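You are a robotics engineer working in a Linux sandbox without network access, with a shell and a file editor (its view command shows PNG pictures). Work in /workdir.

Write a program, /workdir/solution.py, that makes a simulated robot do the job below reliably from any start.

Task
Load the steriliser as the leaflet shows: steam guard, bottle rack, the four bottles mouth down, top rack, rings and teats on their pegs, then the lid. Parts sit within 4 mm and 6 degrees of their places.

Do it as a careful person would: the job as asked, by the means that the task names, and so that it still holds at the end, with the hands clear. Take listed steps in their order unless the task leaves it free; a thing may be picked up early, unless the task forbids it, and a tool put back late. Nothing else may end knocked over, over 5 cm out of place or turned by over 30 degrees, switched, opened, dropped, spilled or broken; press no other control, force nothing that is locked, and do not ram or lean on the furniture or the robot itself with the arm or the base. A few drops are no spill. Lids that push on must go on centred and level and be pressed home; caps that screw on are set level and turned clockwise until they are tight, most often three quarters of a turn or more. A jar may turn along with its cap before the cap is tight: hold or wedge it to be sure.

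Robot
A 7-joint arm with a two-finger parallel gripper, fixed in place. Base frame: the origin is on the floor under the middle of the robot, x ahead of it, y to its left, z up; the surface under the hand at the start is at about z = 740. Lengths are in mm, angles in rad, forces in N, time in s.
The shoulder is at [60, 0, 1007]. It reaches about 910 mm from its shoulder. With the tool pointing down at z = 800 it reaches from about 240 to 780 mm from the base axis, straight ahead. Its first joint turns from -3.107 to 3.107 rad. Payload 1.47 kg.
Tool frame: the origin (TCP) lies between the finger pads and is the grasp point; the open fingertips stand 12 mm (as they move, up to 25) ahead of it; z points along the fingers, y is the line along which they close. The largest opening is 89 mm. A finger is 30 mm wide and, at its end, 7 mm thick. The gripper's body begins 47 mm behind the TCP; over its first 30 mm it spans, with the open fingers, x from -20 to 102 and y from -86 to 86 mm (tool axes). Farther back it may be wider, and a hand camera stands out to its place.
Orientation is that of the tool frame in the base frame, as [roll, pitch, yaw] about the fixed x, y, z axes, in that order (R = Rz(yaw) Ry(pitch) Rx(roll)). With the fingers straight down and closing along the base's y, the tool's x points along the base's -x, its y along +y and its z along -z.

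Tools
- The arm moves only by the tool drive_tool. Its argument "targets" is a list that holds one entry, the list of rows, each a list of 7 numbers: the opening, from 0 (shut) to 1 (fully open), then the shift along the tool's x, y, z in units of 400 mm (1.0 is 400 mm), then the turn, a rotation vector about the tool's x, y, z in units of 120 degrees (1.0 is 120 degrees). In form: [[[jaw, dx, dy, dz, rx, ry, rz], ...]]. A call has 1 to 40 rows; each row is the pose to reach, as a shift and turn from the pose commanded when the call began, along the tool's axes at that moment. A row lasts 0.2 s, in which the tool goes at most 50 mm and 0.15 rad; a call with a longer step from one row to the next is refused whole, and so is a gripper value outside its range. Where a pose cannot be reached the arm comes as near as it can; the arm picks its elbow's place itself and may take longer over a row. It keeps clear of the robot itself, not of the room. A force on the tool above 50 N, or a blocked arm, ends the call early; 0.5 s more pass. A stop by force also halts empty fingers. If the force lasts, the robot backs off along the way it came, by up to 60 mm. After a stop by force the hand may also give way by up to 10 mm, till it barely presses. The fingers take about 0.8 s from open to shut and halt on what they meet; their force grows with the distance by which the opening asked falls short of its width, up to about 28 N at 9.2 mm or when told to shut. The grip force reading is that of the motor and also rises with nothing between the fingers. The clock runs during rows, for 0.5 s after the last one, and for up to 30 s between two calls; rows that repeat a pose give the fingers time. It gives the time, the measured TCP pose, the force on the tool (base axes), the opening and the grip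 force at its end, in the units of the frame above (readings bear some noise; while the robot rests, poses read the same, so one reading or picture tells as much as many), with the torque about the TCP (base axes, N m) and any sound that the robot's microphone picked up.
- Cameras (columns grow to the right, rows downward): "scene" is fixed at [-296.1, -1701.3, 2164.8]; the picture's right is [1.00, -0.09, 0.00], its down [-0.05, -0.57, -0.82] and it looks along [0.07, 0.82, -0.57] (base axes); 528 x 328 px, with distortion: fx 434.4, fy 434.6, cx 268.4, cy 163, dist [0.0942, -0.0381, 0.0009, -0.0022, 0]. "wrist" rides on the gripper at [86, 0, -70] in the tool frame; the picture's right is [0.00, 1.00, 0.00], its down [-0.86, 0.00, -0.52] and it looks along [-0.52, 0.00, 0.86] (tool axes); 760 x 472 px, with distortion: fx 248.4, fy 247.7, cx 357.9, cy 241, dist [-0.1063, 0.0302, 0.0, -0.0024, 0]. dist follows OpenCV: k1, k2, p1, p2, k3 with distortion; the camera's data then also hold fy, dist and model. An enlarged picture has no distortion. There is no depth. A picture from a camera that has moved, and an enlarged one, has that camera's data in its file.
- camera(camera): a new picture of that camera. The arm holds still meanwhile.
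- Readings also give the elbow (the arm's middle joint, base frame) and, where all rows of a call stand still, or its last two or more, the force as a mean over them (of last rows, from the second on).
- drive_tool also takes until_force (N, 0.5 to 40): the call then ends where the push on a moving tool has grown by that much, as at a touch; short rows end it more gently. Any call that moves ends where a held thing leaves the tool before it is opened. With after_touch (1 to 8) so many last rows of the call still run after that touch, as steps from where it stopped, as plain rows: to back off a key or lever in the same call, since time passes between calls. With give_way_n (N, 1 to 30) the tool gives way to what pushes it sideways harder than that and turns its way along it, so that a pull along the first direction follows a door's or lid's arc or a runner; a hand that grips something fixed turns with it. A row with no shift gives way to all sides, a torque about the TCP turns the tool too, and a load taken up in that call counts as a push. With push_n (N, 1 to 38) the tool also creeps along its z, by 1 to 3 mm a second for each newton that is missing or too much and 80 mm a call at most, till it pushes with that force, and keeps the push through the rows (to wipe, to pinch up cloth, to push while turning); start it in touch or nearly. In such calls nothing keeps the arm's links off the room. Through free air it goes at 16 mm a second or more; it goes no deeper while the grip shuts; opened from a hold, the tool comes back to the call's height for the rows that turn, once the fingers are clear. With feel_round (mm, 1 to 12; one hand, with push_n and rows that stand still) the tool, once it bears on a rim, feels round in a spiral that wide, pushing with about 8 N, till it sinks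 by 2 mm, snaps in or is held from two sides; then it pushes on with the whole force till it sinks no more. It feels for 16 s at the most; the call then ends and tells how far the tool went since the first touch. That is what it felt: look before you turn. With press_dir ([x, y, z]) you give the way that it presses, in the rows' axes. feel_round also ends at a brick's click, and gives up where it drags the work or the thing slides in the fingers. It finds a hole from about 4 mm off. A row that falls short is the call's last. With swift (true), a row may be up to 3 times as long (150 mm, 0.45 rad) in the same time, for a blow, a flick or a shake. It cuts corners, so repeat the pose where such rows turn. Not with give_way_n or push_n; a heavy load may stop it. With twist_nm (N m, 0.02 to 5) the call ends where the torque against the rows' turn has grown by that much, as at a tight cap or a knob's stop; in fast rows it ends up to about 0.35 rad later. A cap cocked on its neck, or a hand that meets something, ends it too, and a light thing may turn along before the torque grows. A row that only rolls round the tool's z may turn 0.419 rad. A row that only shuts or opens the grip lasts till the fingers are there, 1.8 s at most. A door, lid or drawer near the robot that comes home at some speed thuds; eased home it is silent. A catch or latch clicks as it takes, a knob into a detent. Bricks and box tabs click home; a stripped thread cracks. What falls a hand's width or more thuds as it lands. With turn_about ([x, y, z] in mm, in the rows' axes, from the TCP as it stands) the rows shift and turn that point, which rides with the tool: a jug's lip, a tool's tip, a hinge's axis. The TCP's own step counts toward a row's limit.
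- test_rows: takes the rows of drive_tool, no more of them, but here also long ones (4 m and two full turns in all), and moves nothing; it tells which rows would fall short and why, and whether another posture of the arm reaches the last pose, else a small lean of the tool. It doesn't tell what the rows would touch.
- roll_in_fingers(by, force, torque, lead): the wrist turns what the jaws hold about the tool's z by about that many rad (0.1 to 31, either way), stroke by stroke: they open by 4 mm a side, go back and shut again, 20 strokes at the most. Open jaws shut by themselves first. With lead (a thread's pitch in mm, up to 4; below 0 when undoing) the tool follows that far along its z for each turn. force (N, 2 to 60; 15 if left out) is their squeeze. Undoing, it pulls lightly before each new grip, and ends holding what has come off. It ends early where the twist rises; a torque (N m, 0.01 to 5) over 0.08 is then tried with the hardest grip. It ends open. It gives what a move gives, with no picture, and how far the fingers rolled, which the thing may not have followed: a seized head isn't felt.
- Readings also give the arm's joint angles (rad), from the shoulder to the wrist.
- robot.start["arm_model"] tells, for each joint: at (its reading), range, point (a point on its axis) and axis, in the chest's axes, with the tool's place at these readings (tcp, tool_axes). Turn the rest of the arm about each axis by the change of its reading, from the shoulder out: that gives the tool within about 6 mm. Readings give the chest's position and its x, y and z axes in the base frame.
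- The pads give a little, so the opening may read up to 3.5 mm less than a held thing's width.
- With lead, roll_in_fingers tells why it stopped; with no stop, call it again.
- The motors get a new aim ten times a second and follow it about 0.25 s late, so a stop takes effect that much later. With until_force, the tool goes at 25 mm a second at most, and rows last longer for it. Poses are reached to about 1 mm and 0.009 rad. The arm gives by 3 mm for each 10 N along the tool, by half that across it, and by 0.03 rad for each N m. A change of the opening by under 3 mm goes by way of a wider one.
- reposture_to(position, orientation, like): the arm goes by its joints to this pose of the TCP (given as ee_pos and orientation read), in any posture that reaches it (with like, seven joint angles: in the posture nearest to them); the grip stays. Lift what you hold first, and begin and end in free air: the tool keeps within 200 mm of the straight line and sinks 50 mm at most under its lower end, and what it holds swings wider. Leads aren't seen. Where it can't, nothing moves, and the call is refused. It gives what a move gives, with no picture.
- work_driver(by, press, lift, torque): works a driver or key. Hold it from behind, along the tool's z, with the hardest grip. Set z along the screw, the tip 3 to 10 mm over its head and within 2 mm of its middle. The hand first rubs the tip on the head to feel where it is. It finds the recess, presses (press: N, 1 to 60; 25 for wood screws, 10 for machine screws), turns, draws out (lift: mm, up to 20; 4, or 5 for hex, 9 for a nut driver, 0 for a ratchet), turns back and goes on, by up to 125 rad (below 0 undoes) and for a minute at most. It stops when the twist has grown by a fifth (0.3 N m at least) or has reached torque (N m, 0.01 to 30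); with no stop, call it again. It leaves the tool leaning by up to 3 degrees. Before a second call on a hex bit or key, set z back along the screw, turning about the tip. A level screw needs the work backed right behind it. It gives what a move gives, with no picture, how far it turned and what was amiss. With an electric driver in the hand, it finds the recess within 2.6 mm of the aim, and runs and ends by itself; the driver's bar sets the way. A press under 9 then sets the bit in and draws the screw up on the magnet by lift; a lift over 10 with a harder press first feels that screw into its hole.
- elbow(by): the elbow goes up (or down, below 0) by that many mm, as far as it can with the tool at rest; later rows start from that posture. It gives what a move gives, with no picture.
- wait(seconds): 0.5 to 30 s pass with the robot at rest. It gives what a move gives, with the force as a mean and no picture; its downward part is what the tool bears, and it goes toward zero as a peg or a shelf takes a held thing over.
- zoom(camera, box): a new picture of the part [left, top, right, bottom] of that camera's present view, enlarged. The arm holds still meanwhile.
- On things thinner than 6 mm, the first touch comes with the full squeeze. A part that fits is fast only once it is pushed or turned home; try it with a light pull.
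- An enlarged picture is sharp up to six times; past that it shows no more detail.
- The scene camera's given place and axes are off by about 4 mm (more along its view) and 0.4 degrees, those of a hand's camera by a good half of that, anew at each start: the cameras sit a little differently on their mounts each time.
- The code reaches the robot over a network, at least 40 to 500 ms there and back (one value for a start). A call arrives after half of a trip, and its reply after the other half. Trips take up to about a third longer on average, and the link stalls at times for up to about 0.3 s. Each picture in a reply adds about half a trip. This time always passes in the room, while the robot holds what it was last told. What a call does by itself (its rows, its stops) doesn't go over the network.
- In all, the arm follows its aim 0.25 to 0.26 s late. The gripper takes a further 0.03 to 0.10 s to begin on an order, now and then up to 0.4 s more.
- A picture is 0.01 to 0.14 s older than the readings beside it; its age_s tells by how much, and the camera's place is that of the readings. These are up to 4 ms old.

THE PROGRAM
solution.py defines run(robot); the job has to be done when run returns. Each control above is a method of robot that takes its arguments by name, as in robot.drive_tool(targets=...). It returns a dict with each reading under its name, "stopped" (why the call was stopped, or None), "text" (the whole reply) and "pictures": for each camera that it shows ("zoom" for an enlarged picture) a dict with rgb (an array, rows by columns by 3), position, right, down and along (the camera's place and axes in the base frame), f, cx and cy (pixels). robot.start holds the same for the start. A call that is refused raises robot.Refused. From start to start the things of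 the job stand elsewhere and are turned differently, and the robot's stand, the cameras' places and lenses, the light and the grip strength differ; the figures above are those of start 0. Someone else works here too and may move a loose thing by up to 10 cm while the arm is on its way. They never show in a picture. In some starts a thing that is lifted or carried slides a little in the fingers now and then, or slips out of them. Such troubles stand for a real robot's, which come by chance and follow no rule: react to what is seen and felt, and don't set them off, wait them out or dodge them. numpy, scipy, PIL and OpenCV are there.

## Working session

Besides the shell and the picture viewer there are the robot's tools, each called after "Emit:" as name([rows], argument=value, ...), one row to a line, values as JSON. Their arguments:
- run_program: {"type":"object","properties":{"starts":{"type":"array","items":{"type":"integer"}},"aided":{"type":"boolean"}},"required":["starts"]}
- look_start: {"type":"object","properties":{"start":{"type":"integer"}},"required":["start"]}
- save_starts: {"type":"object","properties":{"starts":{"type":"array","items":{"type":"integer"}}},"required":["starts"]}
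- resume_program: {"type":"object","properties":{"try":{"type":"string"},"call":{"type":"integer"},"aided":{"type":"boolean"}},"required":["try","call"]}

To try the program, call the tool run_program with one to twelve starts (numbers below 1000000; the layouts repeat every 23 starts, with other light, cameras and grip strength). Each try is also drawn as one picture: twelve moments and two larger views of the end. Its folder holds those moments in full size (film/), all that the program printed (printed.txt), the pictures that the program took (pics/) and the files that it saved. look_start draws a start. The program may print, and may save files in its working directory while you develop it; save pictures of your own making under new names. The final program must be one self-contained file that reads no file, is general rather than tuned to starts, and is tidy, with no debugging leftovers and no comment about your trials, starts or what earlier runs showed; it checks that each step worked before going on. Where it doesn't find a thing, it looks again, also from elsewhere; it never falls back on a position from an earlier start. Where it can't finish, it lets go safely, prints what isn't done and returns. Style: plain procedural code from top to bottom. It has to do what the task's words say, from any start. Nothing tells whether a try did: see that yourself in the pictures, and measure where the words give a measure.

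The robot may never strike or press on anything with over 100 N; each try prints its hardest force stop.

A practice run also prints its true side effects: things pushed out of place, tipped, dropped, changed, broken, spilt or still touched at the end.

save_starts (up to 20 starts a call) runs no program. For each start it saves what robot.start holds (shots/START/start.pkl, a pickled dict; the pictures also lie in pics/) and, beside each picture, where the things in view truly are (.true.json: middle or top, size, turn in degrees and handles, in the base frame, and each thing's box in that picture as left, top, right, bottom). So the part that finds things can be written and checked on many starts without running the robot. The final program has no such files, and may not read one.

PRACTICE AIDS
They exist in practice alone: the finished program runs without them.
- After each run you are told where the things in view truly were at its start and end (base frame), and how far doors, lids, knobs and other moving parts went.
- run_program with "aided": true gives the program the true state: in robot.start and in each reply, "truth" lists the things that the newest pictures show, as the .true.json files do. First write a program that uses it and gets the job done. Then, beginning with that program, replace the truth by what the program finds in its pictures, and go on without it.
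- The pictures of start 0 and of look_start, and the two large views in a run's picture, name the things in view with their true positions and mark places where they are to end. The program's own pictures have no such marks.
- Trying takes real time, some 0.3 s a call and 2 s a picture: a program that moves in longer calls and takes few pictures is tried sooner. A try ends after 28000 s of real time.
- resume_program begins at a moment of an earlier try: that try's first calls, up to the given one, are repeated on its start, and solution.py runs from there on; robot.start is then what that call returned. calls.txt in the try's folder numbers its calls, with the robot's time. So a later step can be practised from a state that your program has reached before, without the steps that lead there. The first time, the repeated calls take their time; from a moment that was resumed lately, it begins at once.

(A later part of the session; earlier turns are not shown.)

Emit:
run_program(starts=[0])

```text
start 0: the program ran to its end; ended at 45 s after 55 calls; force stops 0; side effects: none; picture: runs/004_start0/film.png
truly, at the start (base frame, mm): steriliser base middle [518.0, 214.0, 769.0], turned -86.0 degrees; steam guard middle [618.0, 390.0, 753.0], turned -120.0 degrees; bottle rack middle [405.0, 453.0, 817.0], turned -95.0 degrees; top rack middle [422.0, 628.0, 761.0], turned -95.0 degrees; steriliser lid middle [605.0, 598.0, 848.0], turned -95.0 degrees; washed bottle middle [689.0, 119.0, 796.0], turned 105.0 degrees; washed ring middle [693.0, -35.0, 750.0], turned -51.0 degrees; washed teat middle [318.0, -83.0, 758.0], turned -100.0 degrees; washed bottle middle [510.0, -135.0, 800.0], turned 153.0 degrees; washed ring middle [347.0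, 141.0, 750.0], turned 79.0 degrees; washed teat middle [327.0, -142.0, 758.0], turned -65.0 degrees; washed bottle middle [472.0, -330.0, 796.0], turned 151.0 degrees; washed ring middle [687.0, -297.0, 750.0], turned 135.0 degrees; washed teat middle [722.0, -111.0, 758.0], turned 143.0 degrees; washed bottle middle [340.0, -1.0, 796.0], turned -113.0 degrees; washed ring middle [725.0, -202.0, 750.0], turned 128.0 degrees
truly, at the end (base frame, mm): steriliser base middle [564.0, 222.0, 769.0], turned -86.0 degrees; steam guard middle [618.0, 390.0, 753.0], turned -120.0 degrees; bottle rack middle [405.0, 453.0, 817.0], turned -95.0 degrees; top rack middle [422.0, 628.0, 761.0], turned -95.0 degrees; steriliser lid middle [605.0, 598.0, 848.0], turned -95.0 degrees; washed bottle middle [689.0, 119.0, 796.0], turned 105.0 degrees; washed ring middle [693.0, -35.0, 750.0], turned -51.0 degrees; washed teat middle [318.0, -83.0, 758.0], turned -100.0 degrees; washed bottle middle [510.0, -135.0, 800.0], turned 153.0 degrees; washed ring middle [347.0, 141.0, 750.0], turned 79.0 degrees; washed teat middle [327.0, -142.0, 758.0], turned -65.0 degrees; washed bottle middle [472.0, -330.0, 796.0], turned 151.0 degrees; washed ring middle [687.0, -297.0, 750.0], turned 135.0 degrees; washed teat middle [722.0, -111.0, 758.0], turned 143.0 degrees; washed bottle middle [340.0, -1.0, 796.0], turned -113.0 degrees; washed ring middle [725.0, -202.0, 750.0], turned 128.0 degrees
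[640, 200, 1060] [638.4, 202.0, 1058.8] None [0.504, 0.106, -0.124, 1.838, -0.265, 0.723, -2.601] 2.4
[480, 214, 1000] [480.6, 211.9, 1000.5] None [0.522, -0.017, -0.054, 1.963, -0.002, 1.194, -2.676] 4.9
[500, 214, 900] [499.7, 212.7, 900.7] None [0.438, 0.548, -0.108, 1.478, 0.229, 1.635, -2.854] 6.7
[470, 214, 900] [478.1, 213.5, 899.7] None [-0.728, 1.878, 2.075, 2.061, -1.491, 1.97, -3.058] 9.8
[540, 330, 840] [540.9, 329.2, 840.1] None [-0.45, 1.707, 1.831, 1.805, -1.698, 1.689, -2.878] 12.9
[470, 300, 1000] [469.2, 303.4, 1001.8] None [-0.349, 1.419, 2.075, 1.688, -1.337, 2.049, -2.756] 15.0
[470, 453, 1000] [470.7, 421.1, 997.9] None [0.501, 1.216, 1.693, 0.333, -1.187, 2.239, -2.309] 17.9
[480, 620, 1000] [469.8, 422.9, 998.7] None [0.494, 1.216, 1.693, 0.347, -1.178, 2.234, -2.299] 19.9
[440, 600, 1000] [452.8, 506.5, 999.2] None [0.66, 1.171, 1.477, 0.347, -1.145, 2.021, -2.15] 22.1
[420, 620, 850] [421.3, 619.3, 850.2] None [0.843, 1.372, 1.257, 0.412, -1.204, 1.63, -1.902] 24.3
[420, 620, 1030] [421.1, 619.3, 861.8] None [0.873, 1.36, 1.232, 0.361, -1.18, 1.646, -1.929] 26.3
[420, 140, 1030] [416.2, 139.5, 1030.7] None [-1.147, 1.1, 2.142, 2.103, -0.869, 1.754, -1.977] 29.9
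[370, 141, 830] [371.6, 142.5, 830.9] None [-1.161, 1.264, 1.714, 2.426, -1.094, 1.489, -1.894] 31.9
[360, 141, 850] [361.2, 139.8, 848.9] None [-0.948, 0.691, 1.768, 2.498, -1.08, 1.47, -0.417] 35.2
[400, 141, 1000] [399.8, 140.4, 999.9] None [-1.138, 1.22, 2.14, 2.217, -0.942, 1.765, -1.897] 38.7
[580, -30, 900] [579.1, -29.9, 899.8] None [-1.169, 1.36, 1.78, 1.84, -1.311, 1.716, -2.433] 40.9
[630, -70, 850] [631.2, -68.5, 849.1] None [-1.337, 1.517, 1.679, 2.012, -1.698, 1.375, -2.443] 42.5
[500, -30, 1000] [500.9, -33.1, 999.4] None [-1.346, 1.264, 2.032, 1.962, -1.094, 1.852, -2.386] 45.0
```

```bash
cd /workdir; cat > dev/sheet.py <<'E'
import cv2,numpy as np,sys
# usage: sheet.py out cols width files...
out,cols,w=sys.argv[1],int(sys.argv[2]),int(sys.argv[3])
ims=[]
for f in sys.argv[4:]:
    rot=f.endswith('@'); f=f.rstrip('@')
    im=cv2.imread(f)
    if rot: im=cv2.rotate(im,1)
    h=int(w*0.63); s=min(w/im.shape[1],h/im.shape[0])
    im=cv2.resize(im,None,fx=s,fy=s,interpolation=cv2.INTER_AREA if s<1 else cv2.INTER_CUBIC)
    c=np.zeros((h,w,3),np.uint8); c[:im.shape[0],:im.shape[1]]=im[:h,:w]
    cv2.putText(c,f.split('/')[-1][:-4],(4,16),0,0.5,(0,255,255),1); ims.append(c)
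while len(ims)%cols: ims.append(np.zeros_like(ims[0]))
cv2.imwrite(out,np.vstack([np.hstack(ims[i:i+cols]) for i in range(0,len(ims),cols)]))
E
cd runs/004_start0; python3 ../../dev/sheet.py ../../view/a.png 2 760 leaf.png@ leaf1.png@ leaf2.png@ leaf3.png@ leaf4.png@ base_top.png; python3 ../../dev/sheet.py ../../view/b.png 3 600 rack_side.png@ post.png@ guard_side.png@ guard_side2.png@ lid_side.png@ knob.png@ rack_top.png top_side.png@ top_sock.png@ ring_top.png bottle_side.png@ teat_side.png@ ring_side.png@ teat_side2.png@ top_top.png
```

```text
(no output)
```

View /workdir/view/a.png

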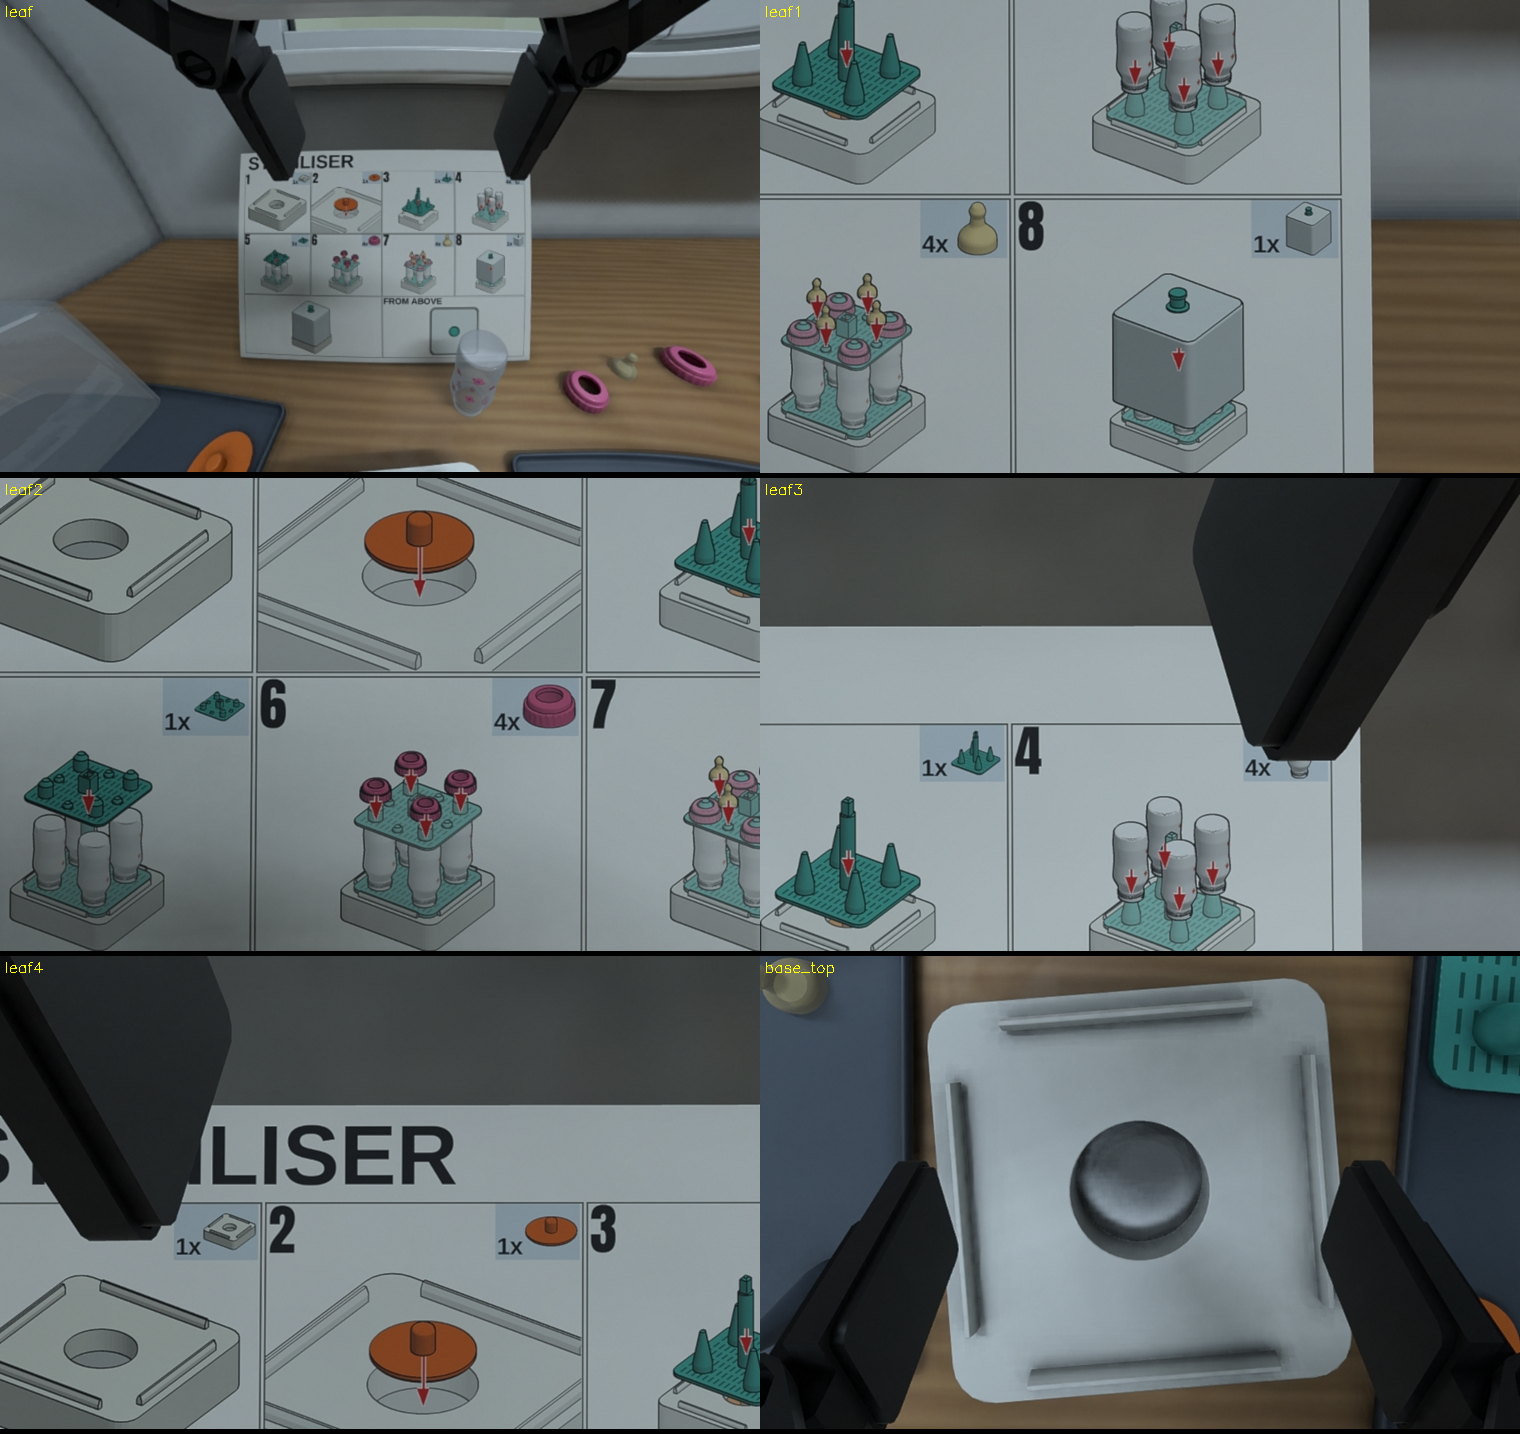

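View /workdir/view/b.png

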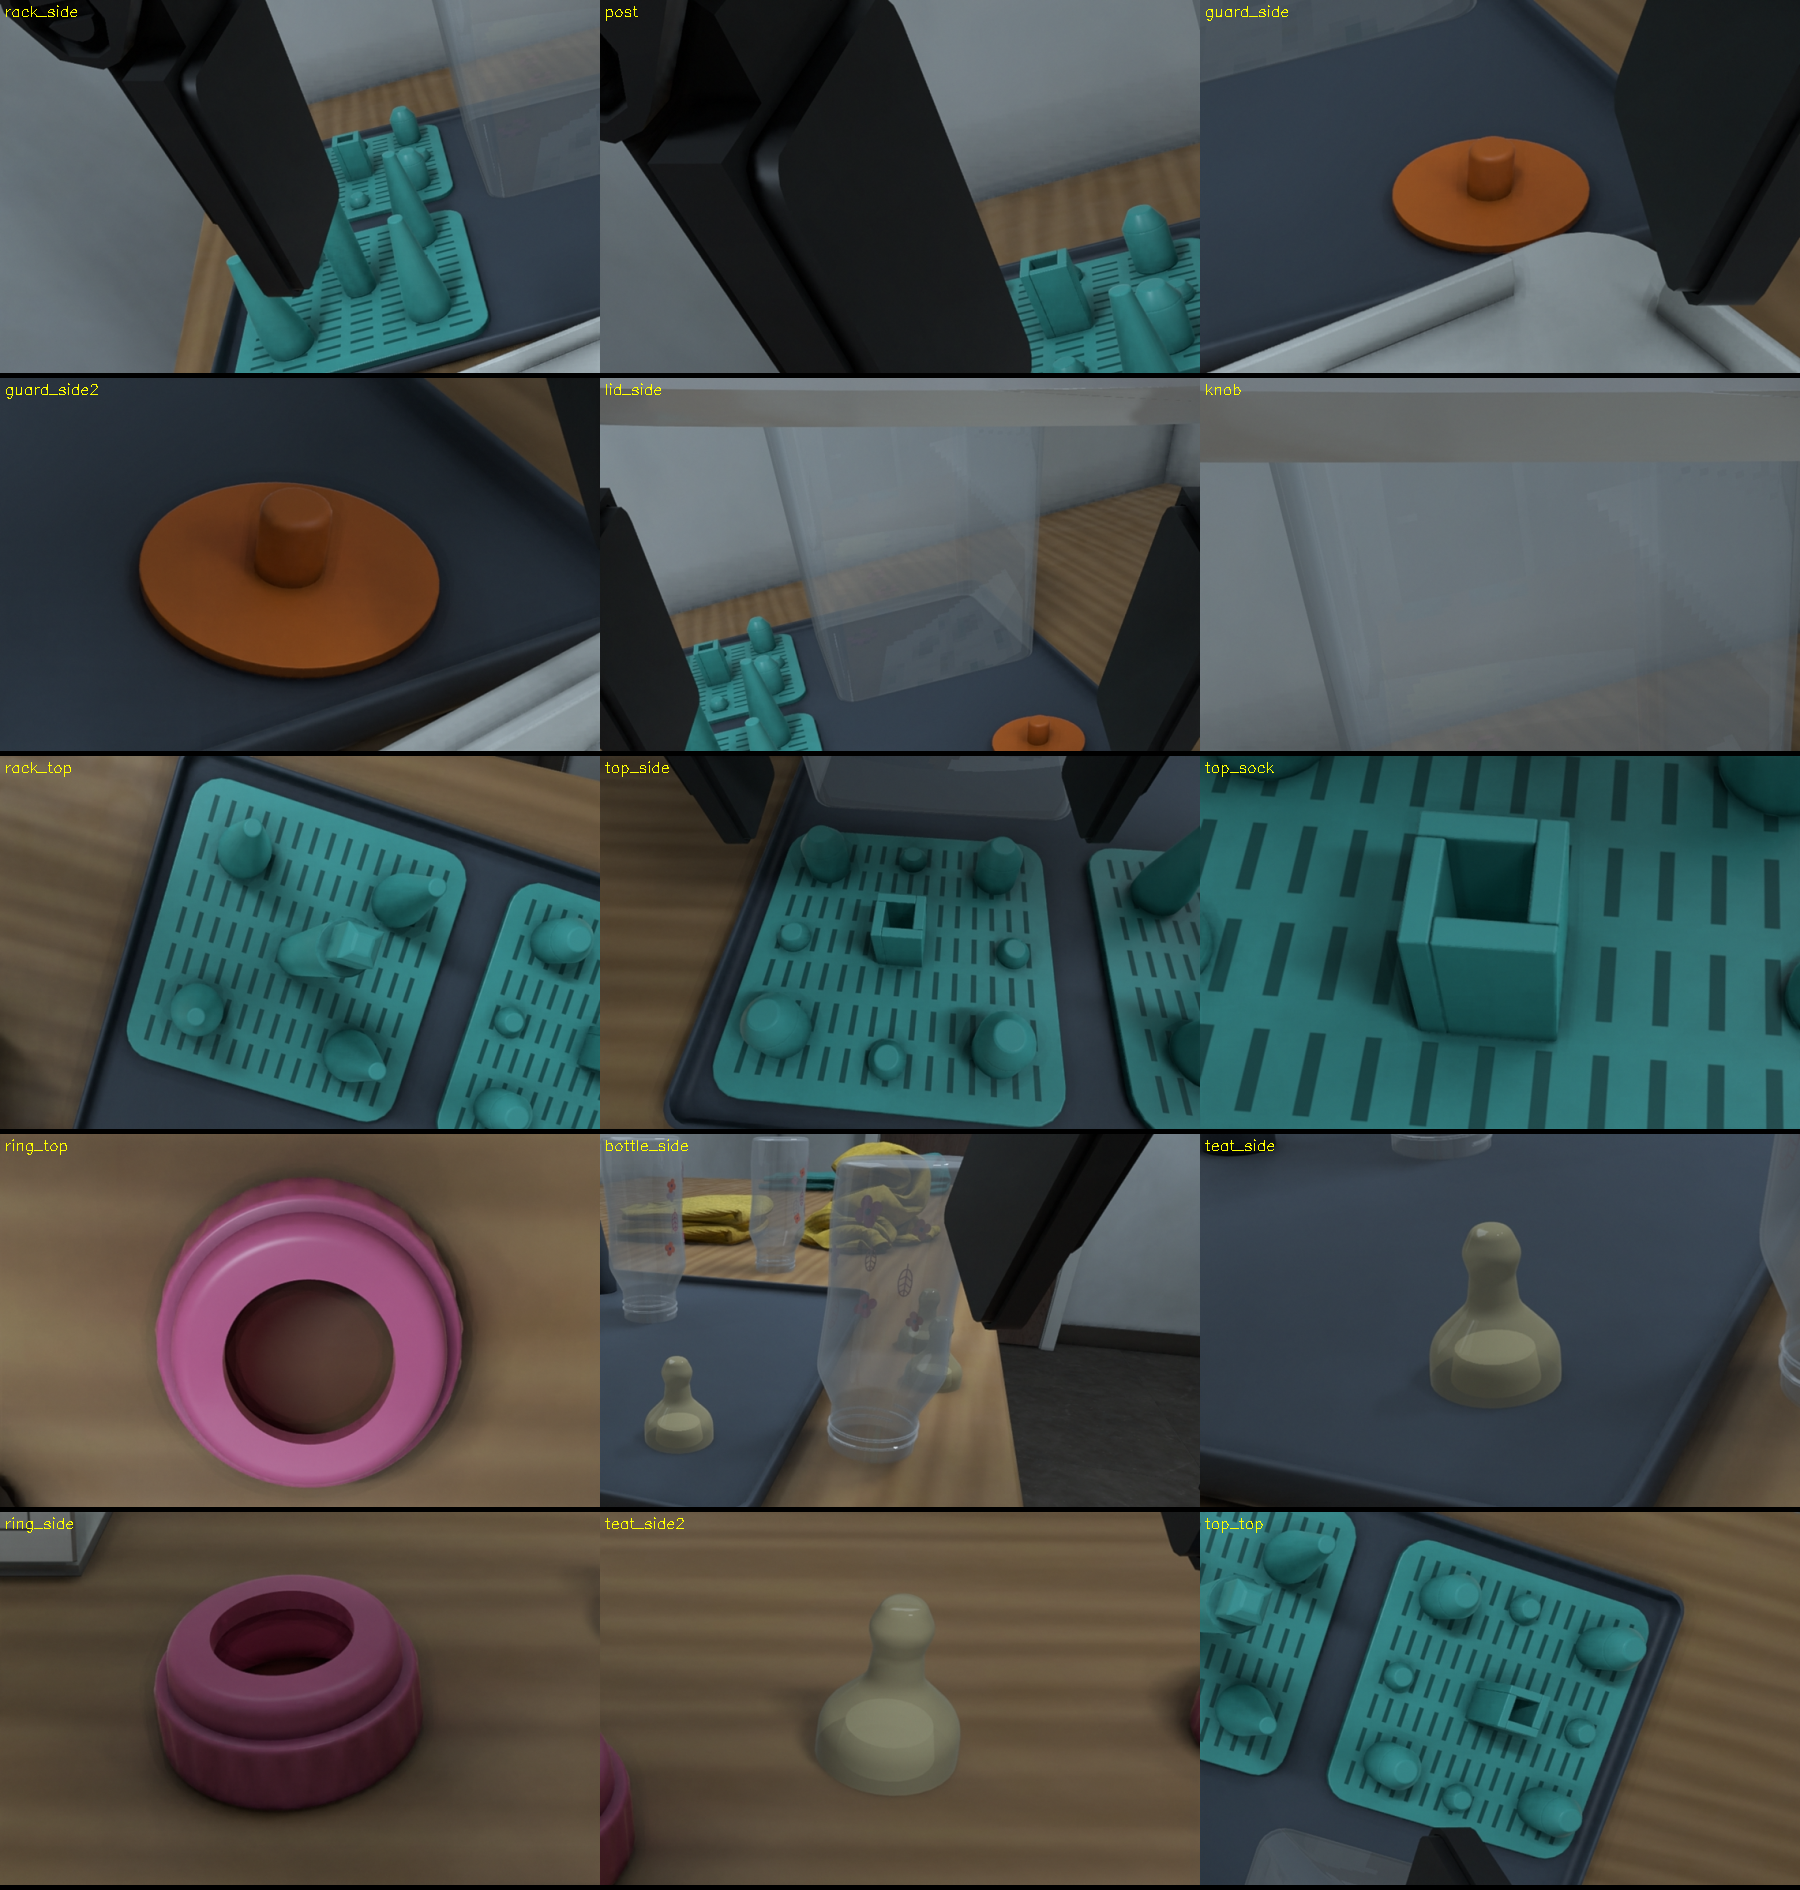

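```bash
cd /workdir; cat > dev/kin.py <<'E'
import numpy as np, pickle
from scipy.spatial.transform import Rotation as Rot
def chain(m, chest, q):
    R=np.eye(3); t=np.zeros(3); pts=[]; axs=[]
    for p,a,dq in zip(np.array(m['point']),np.array(m['axis']),np.array(q)-m['at']):
        pts.append(R@p+t+chest); axs.append(R@a)
        Q=Rot.from_rotvec(a/np.linalg.norm(a)*dq).as_matrix()
        t=t+R@(p-Q@p); R=R@Q
    return R@m['tcp']+t+chest, R@np.array(m['tool_axes']).T, np.array(pts), np.array(axs)
if __name__=='__main__':
    np.set_printoptions(precision=3,suppress=True,linewidth=150)
    for s in (0,1,2,18,21,23):
        st=pickle.load(open(f'shots/{s}/start.pkl','rb'))
        m=st['arm_model']
        p,R,pts,axs=chain(m,np.array([0,0,1007.]),np.zeros(7))
        print(s,st['joint angles'],p,R.ravel()); print(pts.ravel()); 
        w=st['pictures']['wrist']; print({k:w[k] for k in ('f','fy','cx','cy','dist')}, w['rgb'].shape)
        Rt=Rot.from_euler('xyz',st['orientation']).as_matrix()
        print(Rt.T@(w['position']-st['ee_pos']),Rt.T@w['right'],Rt.T@w['along'])
        w=st['pictures']['scene']; print({k:w[k] for k in ('f','fy','cx','cy','dist')}, w['rgb'].shape)
E
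python3 dev/kin.py
```

```text
0 [0.71, -0.202, 0.045, 1.88, 0.009, 1.463, -2.388] [ -40.785    0.048 1889.386] [-1.  0.  0. -0. -1.  0.  0.  0.  1.]
[  60.       0.    1007.      60.       0.    1007.      59.999    0.036 1300.016  112.508    0.037 1300.042   35.057    0.008 1642.615   35.057
    0.008 1642.615  -40.848    0.037 1739.585]
{'f': 248.4, 'fy': 247.7, 'cx': 357.9, 'cy': 241.0, 'dist': array([-0.106,  0.03 ,  0.   , -0.002,  0.   ])} (472, 760, 3)
[ 85.46   -0.251 -70.672] [-0.001  1.     0.   ] [-0.518 -0.001  0.855]
{'f': 434.4, 'fy': 434.6, 'cx': 268.4, 'cy': 163.0, 'dist': array([ 0.094, -0.038,  0.001, -0.002,  0.   ])} (328, 528, 3)
1 [1.234, -0.344, -0.677, 2.203, -0.227, 1.22, -2.475] [ -41.066   -0.033 1889.302] [-1.  0.  0. -0. -1. -0.  0. -0.  1.]
[  60.       0.    1007.      60.       0.    1007.      59.961   -0.034 1299.993  112.454    0.053 1300.007   34.924    0.061 1642.491   34.924
    0.061 1642.491  -41.06    -0.022 1739.502]
{'f': 248.4, 'fy': 247.7, 'cx': 357.9, 'cy': 241.0, 'dist': array([-0.106,  0.03 ,  0.   , -0.002,  0.   ])} (472, 760, 3)
[ 85.8    -0.491 -70.7  ] [ 0.001  1.    -0.001] [-0.517  0.001  0.856]
{'f': 365.0, 'fy': 365.1, 'cx': 268.4, 'cy': 163.0, 'dist': array([ 0.094, -0.038,  0.001, -0.002,  0.   ])} (328, 528, 3)
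2 [0.798, 0.017, 0.058, 1.74, -0.002, 1.384, -2.288] [ -40.954   -0.005 1889.346] [-1.  0.  0. -0. -1. -0.  0. -0.  1.]
[  60.       0.    1007.      60.       0.    1007.      60.06     0.009 1300.043  112.523    0.072 1300.03    35.079   -0.044 1642.531   35.079
   -0.044 1642.531  -40.959   -0.004 1739.546]
{'f': 248.4, 'fy': 247.7, 'cx': 357.9, 'cy': 241.0, 'dist': array([-0.106,  0.03 ,  0.   , -0.002,  0.   ])} (472, 760, 3)
[ 85.3     0.207 -70.9  ] [-0.     1.    -0.001] [-0.516  0.001  0.857]
{'f': 269.1, 'fy': 269.2, 'cx': 268.4, 'cy': 163.0, 'dist': array([ 0.094, -0.038,  0.001, -0.002,  0.   ])} (328, 528, 3)
18 [-0.798, -0.473, -0.016, 2.171, -0.007, 1.445, 2.33] [ -41.047    0.032 1889.295] [-1.  0.  0. -0. -1. -0.  0. -0.  1.]
[  60.       0.    1007.      60.       0.    1007.      59.98     0.005 1300.053  112.497   -0.022 1300.002   34.959   -0.059 1642.485   34.959
   -0.059 1642.485  -41.066    0.036 1739.495]
{'f': 248.4, 'fy': 247.7, 'cx': 357.9, 'cy': 241.0, 'dist': array([-0.106,  0.03 ,  0.   , -0.002,  0.   ])} (472, 760, 3)
[ 86.     -0.191 -70.9  ] [ 0.001  1.    -0.001] [-0.517  0.001  0.856]
{'f': 274.2, 'fy': 274.3, 'cx': 268.4, 'cy': 163.0, 'dist': array([ 0.094, -0.038,  0.001, -0.002,  0.   ])} (328, 528, 3)
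21 [-0.616, -0.206, -0.08, 1.866, -0.016, 1.482, 2.449] [ -41.052   -0.078 1889.257] [-1.  0. -0. -0. -1. -0. -0. -0.  1.]
[  60.       0.    1007.      60.       0.    1007.      60.029   -0.028 1300.018  112.525    0.016 1299.988   35.01    -0.047 1642.451   35.01
   -0.047 1642.451  -41.037   -0.056 1739.457]
{'f': 248.4, 'fy': 247.7, 'cx': 357.9, 'cy': 241.0, 'dist': array([-0.106,  0.03 ,  0.   , -0.002,  0.   ])} (472, 760, 3)
[ 85.7     0.193 -70.7  ] [-0.001  1.     0.002] [-0.518 -0.002  0.855]
{'f': 434.4, 'fy': 434.6, 'cx': 268.4, 'cy': 163.0, 'dist': array([ 0.094, -0.038,  0.001, -0.002,  0.   ])} (328, 528, 3)
23 [1.222, -0.405, -0.649, 2.061, -0.243, 1.414, -2.489] [ -40.972   -0.025 1889.259] [-1. -0. -0.  0. -1.  0. -0.  0.  1.]
[  60.       0.    1007.      60.       0.    1007.      60.025   -0.012 1299.96   112.492    0.011 1299.991   35.02    -0.016 1642.462   35.02
   -0.016 1642.462  -40.967   -0.027 1739.459]
{'f': 248.4, 'fy': 247.7, 'cx': 357.9, 'cy': 241.0, 'dist': array([-0.106,  0.03 ,  0.   , -0.002,  0.   ])} (472, 760, 3)
[ 85.7     0.291 -70.8  ] [ 0.001  1.    -0.001] [-0.518  0.002  0.855]
{'f': 272.9, 'fy': 273.0, 'cx': 268.4, 'cy': 163.0, 'dist': array([ 0.094, -0.038,  0.001, -0.002,  0.   ])} (328, 528, 3)
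```

View /workdir/runs/004_start0/film.png

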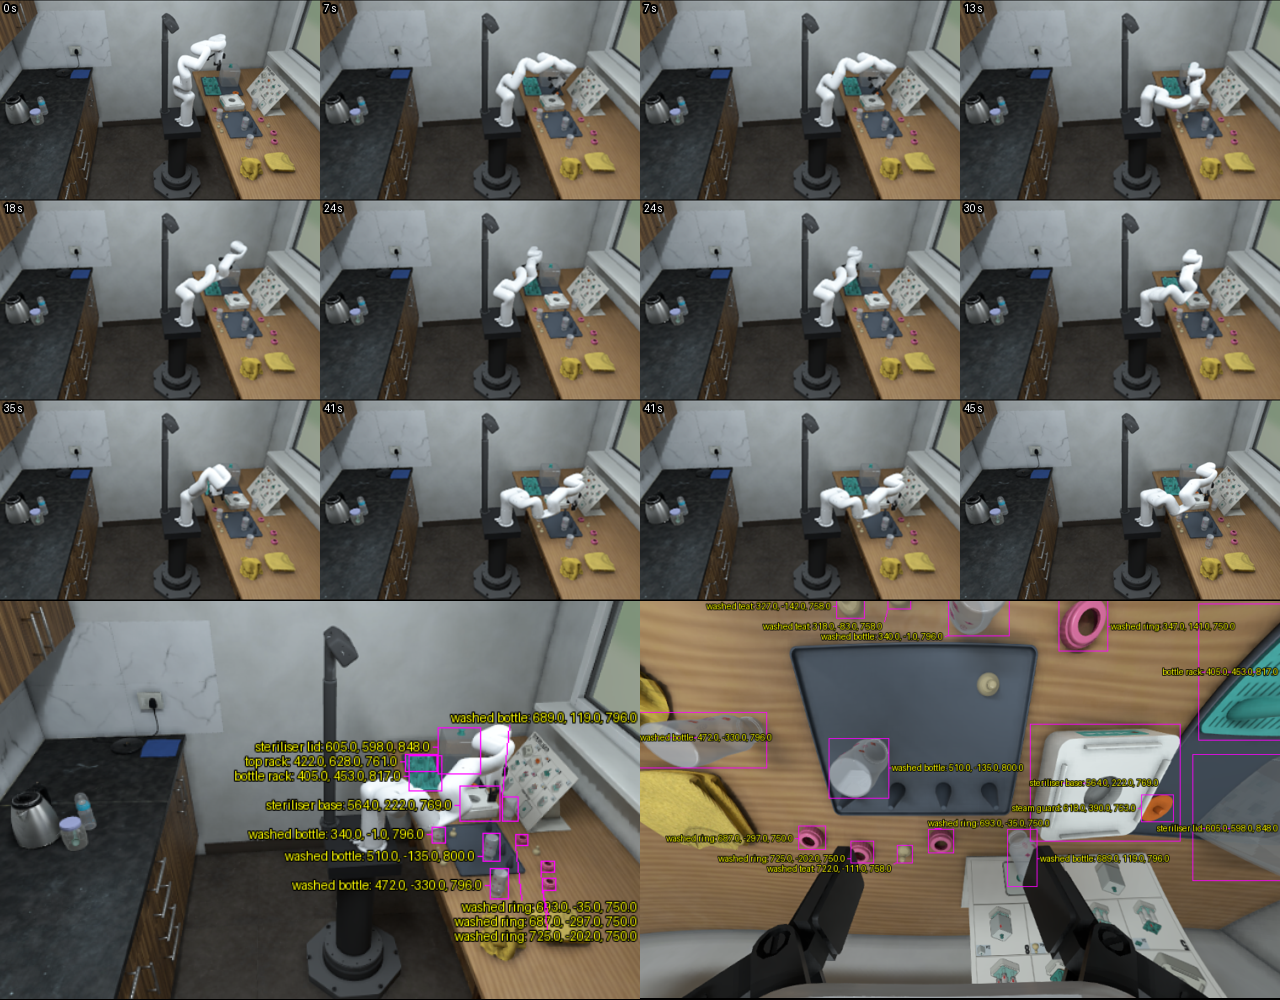

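```bash
cd /workdir; cat > dev/lib1.py <<'E'
import numpy as np, cv2, math, pickle
from scipy.spatial.transform import Rotation as Rot
np.set_printoptions(precision=2, suppress=True, linewidth=170)
CHEST=np.array([0,0,1007.])
def pose_of(r):
    return np.array(r['ee_pos'], float), Rot.from_euler('xyz', r['orientation']).as_matrix()
def ori(psi, th):
    psi, th = np.radians(psi), np.radians(th)
    x = np.array([np.cos(th)*np.cos(psi), np.cos(th)*np.sin(psi), np.sin(th)])
    z = np.array([np.sin(th)*np.cos(psi), np.sin(th)*np.sin(psi), -np.cos(th)])
    return np.column_stack([x, np.cross(z, x), z])
def az(p): return np.degrees(np.arctan2(p[1], p[0]-60))
def chain(m, q):
    R=np.eye(3); t=np.zeros(3); pts=[]; axs=[]
    for p,a,dq in zip(np.array(m['point']),np.array(m['axis']),np.array(q)-m['at']):
        pts.append(R@p+t+CHEST); axs.append(R@a)
        Q=cv2.Rodrigues(a/np.linalg.norm(a)*dq)[0]
        t=t+R@(p-Q@p); R=R@Q
    return R@m['tcp']+t+CHEST, R@np.array(m['tool_axes']).T, np.array(pts), np.array(axs)
def ik(m, p, R):
    a=np.arctan2(p[1],p[0]-60)
    roll=(a-np.arctan2(R[1,0],R[0,0])+np.pi)%(2*np.pi)-np.pi
    q=np.array([a,0.4,0,1.4,0,1.2,roll]); free=[0,1,3,4,5,6]
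    lo,hi=np.array(m['range']).T
    for i in range(60):
        t,Q,pts,axs=chain(m,q)
        e=np.r_[p-t,300*cv2.Rodrigues(R@Q.T)[0].ravel()]
        if np.abs(e).max()<0.5: return q
        J=np.vstack([np.cross(axs,t-pts).T,300*axs.T])[:,free]
        d=np.linalg.solve(J.T@J+100*np.eye(6),J.T@e)
        q[free]+=d*min(1,0.4/np.abs(d).max())
        q=np.clip(q,lo+0.03,hi-0.03); q[3]=max(q[3],0.42)
    return None
def proj(pic, P):
    d = np.array(P, float) - pic['position']
    x = d @ pic['right'] / (d @ pic['along']); y = d @ pic['down'] / (d @ pic['along'])
    k1, k2, p1, p2, k3 = pic.get('dist', [0]*5)
    r2 = x*x + y*y; g = 1 + k1*r2 + k2*r2*r2
    return np.stack([pic['f'] * (x*g + 2*p1*x*y + p2*(r2+2*x*x)) + pic['cx'], pic.get('fy', pic['f']) * (y*g + p1*(r2+2*y*y) + 2*p2*x*y) + pic['cy']],-1)

class Arm:
    def __init__(s, robot):
        s.robot = robot; s.last = robot.start; s.jaw = 1.0; s.m = robot.start.get('arm_model'); s.out={}
        if s.m is None: s.m=pickle.loads(MODEL)
        s.cmd = pose_of(s.last)
    def go(s, p, R=None, jaw=None, step=45, astep=0.14, hold=0, frm='meas', **kw):
        p0, R0 = pose_of(s.last) if frm=='meas' else s.cmd
        if R is None: R = R0
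        if jaw is not None: s.jaw = jaw
        p=np.array(p,float)
        d = R0.T @ (p - p0)
        w = Rot.from_matrix(R0.T @ R).as_rotvec()
        n = max(1, int(math.ceil(max(np.linalg.norm(d) / step, np.linalg.norm(w) / astep))))
        n = min(n, 40-hold)
        rows = [[s.jaw, *(d * (i + 1) / n / 400), *(w * (i + 1) / n / (2 * np.pi / 3))] for i in range(n)]
        rows += [rows[-1]] * hold
        s.last = s.robot.drive_tool(targets=[[[float(v) for v in r] for r in rows]], **kw)
        s.cmd=(p,R); s.rep('go')
        return s.last
    def rep(s,tag):
        p,R=pose_of(s.last); r=s.last
        print(tag, r['time_s'], s.cmd[0], 'err', p-s.cmd[0], np.degrees(Rot.from_matrix(R@s.cmd[1].T).as_rotvec()), 'q', np.array(r['joint angles']), 'F', r['wrist_force'], r['moment'], 'op', r['opening'], r['gripper_force'], r['stopped'] or '')
    def jump(s,p,R):
        p=np.array(p,float); q=ik(s.m,p,R)
        s.last=s.robot.reposture_to(position=p.tolist(),orientation=Rot.from_matrix(R).as_euler('xyz').tolist(),like=q.tolist())
        s.cmd=(p,R); s.rep('jump')
    def wait(s,t=0.5):
        s.last=s.robot.wait(seconds=t); s.rep('wait')
    def shot(s,name, box=None):
        r = s.robot.camera(camera='wrist') if box is None else s.robot.zoom(camera='wrist', box=[int(v) for v in box])
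        pic = list(r['pictures'].values())[0]
        pic['reading']={k:v for k,v in s.last.items() if k!='pictures'}; pic['truth']=r.get('truth')
        cv2.imwrite(name + '.png', pic['rgb'][:, :, ::-1]); s.out[name] = pic
        return pic
    def at(s,name, P, size):
        p,R=pose_of(s.last)
        pic=dict(position=p+R@[86,0,-70.5],right=R[:,1],down=R@[-0.856,0,-0.517],along=R@[-0.517,0,0.856],f=248.4,cx=357.9,cy=241,dist=[-0.1063,0.0302,0,-0.0024,0])
        u, v = proj(pic, P); h = size / 2 * 248 / ((np.array(P) - pic['position']) @ pic['along'])
        h = min(max(h, 40),235)
        u = min(max(u, h*1.6), 760-h*1.6); v = min(max(v, h), 472-h)
        return s.shot(name, [u - 1.6*h, v - h, u + 1.6*h, v + h])
    def save(s): pickle.dump(s.out, open('out.pkl', 'wb'))
E
python3 - <<'E' >> dev/lib1.py
import pickle
print('MODEL =',repr(pickle.dumps(pickle.load(open('/workdir/shots/0/start.pkl','rb'))['arm_model'])))
E
cat dev/lib1.py > solution.py; cat >> solution.py <<'E'

def run(robot):
    a = Arm(robot)
    p=np.array([450,150,1120.]); a.jump(p, ori(az(p),25)); print(a.last['text']); a.wait(); a.wait(2)
    a.shot('o1'); a.shot('o1z',[0,0,760,472])
    for p,th in (([400,450,1120],30),([450,-200,1100],30),([500,200,900],0),([450,-50,900],0),([750,-50,950],25),([350,70,950],0)):
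        a.go(p,ori(az(p),th),frm='cmd'); a.wait(); a.wait(1); a.shot('v%d_%d'%(p[0],p[1]))
    R=a.cmd[1]
    for d in ([0.3,0,0],[0.3,0,0],[0.3,0,0],[-0.3,0,0],[-0.3,0,0],[-0.3,0,0],[0,0.3,0],[0,0.3,0],[0,0.3,0],[0,-0.3,0],[0,-1,0],[0,0,-1],[0,0,1],[2,0,0],[-2,0,0],[0,3,0],[0,-3,0]):
        a.go(a.cmd[0]+d,R,frm='cmd')
    for j in (0.75,0.5,0.25,0):
        a.go(a.cmd[0],R,jaw=j,frm='cmd'); a.shot('jaw%d'%(j*100))
    a.go([470,-50,950],ori(-7,0),frm='cmd')
    a.go([470,-50,800],ori(-7,0),frm='cmd')
    a.go([470,-50,750],ori(-7,0),frm='cmd',until_force=3); print(a.last['text']); a.wait()
    a.go([470,-50,800],ori(-7,0),jaw=0.5); a.go([470,-50,800],ori(-7,0))
    a.go([470,-50,750],ori(-7,0),until_force=3,step=2); print(a.last['text']); a.wait()
    a.go([470,-50,800],ori(-7,0),jaw=0.25); a.go([470,-50,800],ori(-7,0))
    a.go([470,-50,750],ori(-7,0),until_force=3,step=2); a.wait()
    a.go([470,-50,800],ori(-7,0),jaw=0.75); a.go([470,-50,800],ori(-7,0))
    a.go([470,-50,750],ori(-7,0),until_force=3,step=2); a.wait()
    a.go([470,-50,1000],ori(-7,0))
    a.save()
E
```

```text
(no output)
```

Emit:
run_program(starts=[0])

```text
start 0: the program ran to its end; ended at 92 s after 71 calls; force stops 0; side effects: none; picture: runs/005_start0/film.png
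truly, at the start (base frame, mm): steriliser base middle [518.0, 214.0, 769.0], turned -86.0 degrees; steam guard middle [618.0, 390.0, 753.0], turned -120.0 degrees; bottle rack middle [405.0, 453.0, 817.0], turned -95.0 degrees; top rack middle [422.0, 628.0, 761.0], turned -95.0 degrees; steriliser lid middle [605.0, 598.0, 848.0], turned -95.0 degrees; washed bottle middle [689.0, 119.0, 796.0], turned 105.0 degrees; washed ring middle [693.0, -35.0, 750.0], turned -51.0 degrees; washed teat middle [318.0, -83.0, 758.0], turned -100.0 degrees; washed bottle middle [510.0, -135.0, 800.0], turned 153.0 degrees; washed ring middle [347.0, 141.0, 750.0], turned 79.0 degrees; washed teat middle [327.0, -142.0, 758.0], turned -65.0 degrees; washed bottle middle [472.0, -330.0, 796.0], turned 151.0 degrees; washed ring middle [687.0, -297.0, 750.0], turned 135.0 degrees; washed teat middle [722.0, -111.0, 758.0], turned 143.0 degrees; washed bottle middle [340.0, -1.0, 796.0], turned -113.0 degrees; washed ring middle [725.0, -202.0, 750.0], turned 128.0 degrees
truly, at the end (base frame, mm): steriliser base middle [518.0, 214.0, 769.0], turned -86.0 degrees; steam guard middle [618.0, 390.0, 753.0], turned -120.0 degrees; bottle rack middle [405.0, 453.0, 817.0], turned -95.0 degrees; top rack middle [422.0, 628.0, 761.0], turned -95.0 degrees; steriliser lid middle [605.0, 598.0, 848.0], turned -95.0 degrees; washed bottle middle [689.0, 119.0, 796.0], turned 105.0 degrees; washed ring middle [693.0, -35.0, 750.0], turned -51.0 degrees; washed teat middle [318.0, -83.0, 758.0], turned -100.0 degrees; washed bottle middle [510.0, -135.0, 800.0], turned 153.0 degrees; washed ring middle [347.0, 141.0, 750.0], turned 79.0 degrees; washed teat middle [327.0, -142.0,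 758.0], turned -65.0 degrees; washed bottle middle [472.0, -330.0, 796.0], turned 151.0 degrees; washed ring middle [687.0, -297.0, 750.0], turned 135.0 degrees; washed teat middle [722.0, -111.0, 758.0], turned 143.0 degrees; washed bottle middle [340.0, -1.0, 796.0], turned -113.0 degrees; washed ring middle [725.0, -202.0, 750.0], turned 128.0 degrees
.9
ee_pos: [471.2, -50.2, 767.7]
orientation: [3.14, 0.003, -0.124]
wrist_force: [-0.2, 0.1, 0.2]
moment: [0.04, 0.04, -0.01]
opening: 44.4
gripper_force: 0.1
joint angles: [0.051, 0.213, -0.164, 2.452, 0.072, 0.483, -0.049]
elbow: [173.0, -5.2, 1282.0]
joints allow a turn about the tool's z of: [3.84, -3.142]
chest position: [0.1, 0.1, 1006.9]
chest axes: [[1.0, 0.0, 0.0], [0.0, 1.0, 0.0], [0.0, 0.0, 1.0]]
stopped in row 18: the force on the tool changed by as much as was asked; the commanded pose now lies on the row's line, as far along as the tool got
wait 75.0 [470. -50. 750.] err [ 1.4 -1.1 17.7] [-0.07  0.18 -0.1 ] q [ 0.05  0.21 -0.17  2.45  0.07  0.48 -0.05] F [-0.3, 0.3, 0.8] [0.0, 0.03, 0.01] op 44.4 0.0 
go 76.2 [470. -50. 800.] err [ 0.9  0.2 -1.2] [-0.07  0.18 -0.1 ] q [ 0.06  0.12 -0.18  2.45  0.04  0.58 -0.02] F [-0.1, 0.5, 0.3] [0.01, -0.03, 0.02] op 22.2 0.1 
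go 77.0 [470. -50. 800.] err [0.6 0.3 0.5] [-0.14 -0.39  0.41] q [ 0.06  0.11 -0.18  2.46  0.03  0.57 -0.03] F [-0.3, -0.4, 0.2] [-0.02, -0.01, 0.03] op 22.2 0.1 
go 81.2 [470. -50. 750.] err [-1.2  0.5 19.3] [-0.11 -0.16 -0.1 ] q [ 0.05  0.2  -0.16  2.47  0.07  0.47 -0.04] F [0.4, -1.0, 0.4] [0.02, 0.02, 0.02] op 22.2 0.1 stopped in row 18: the force on the tool changed by as much as was asked; the commanded pose now lies on the row's line, as far along as the tool got
wait 82.3 [470. -50. 750.] err [-1.2  0.5 19.3] [-0.11 -0.16 -0.1 ] q [ 0.05  0.2  -0.16  2.47  0.07  0.47 -0.04] F [-0.1, -0.9, 0.1] [-0.03, 0.0, 0.01] op 22.2 0.1 
go 83.6 [470. -50. 800.] err [ 0.4 -1.3  0.3] [ 0.46  0.17 -0.11] q [ 0.05  0.12 -0.17  2.45  0.05  0.58 -0.04] F [-0.4, -0.9, 0.1] [0.03, -0.03, 0.0] op 66.7 0.0 
go 84.4 [470. -50. 800.] err [-0.6  0.1  0.2] [-0.08  0.12 -0.1 ] q [ 0.06  0.12 -0.17  2.45  0.03  0.58 -0.02] F [1.4, 0.6, -0.4] [0.01, 0.02, 0.03] op 66.7 0.0 
go 89.1 [470. -50. 750.] err [ 0.1  0.3 13.5] [-0.12 -0.22 -0.1 ] q [ 0.04  0.22 -0.16  2.46  0.07  0.46 -0.05] F [0.0, 0.6, 0.8] [0.02, 0.0, -0.02] op 66.7 0.0 stopped in row 21: the force on the tool changed by as much as was asked; the commanded pose now lies on the row's line, as far along as the tool got
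wait 90.2 [470. -50. 750.] err [ 0.1  0.3 13.5] [-0.12 -0.22 -0.1 ] q [ 0.04  0.22 -0.16  2.46  0.07  0.46 -0.05] F [0.6, -0.3, 0.8] [0.02, 0.0, -0.05] op 66.7 0.1 
go 92.0 [ 470.  -50. 1000.] err [-0.4 -0.8 -0.5] [-0.11 -0.16  0.41] q [ 0.05 -0.21 -0.16  2.17 -0.04  1.18  0.02] F [0.5, 0.3, 0.5] [-0.02, 0.04, -0.01] op 66.7 0.1
```

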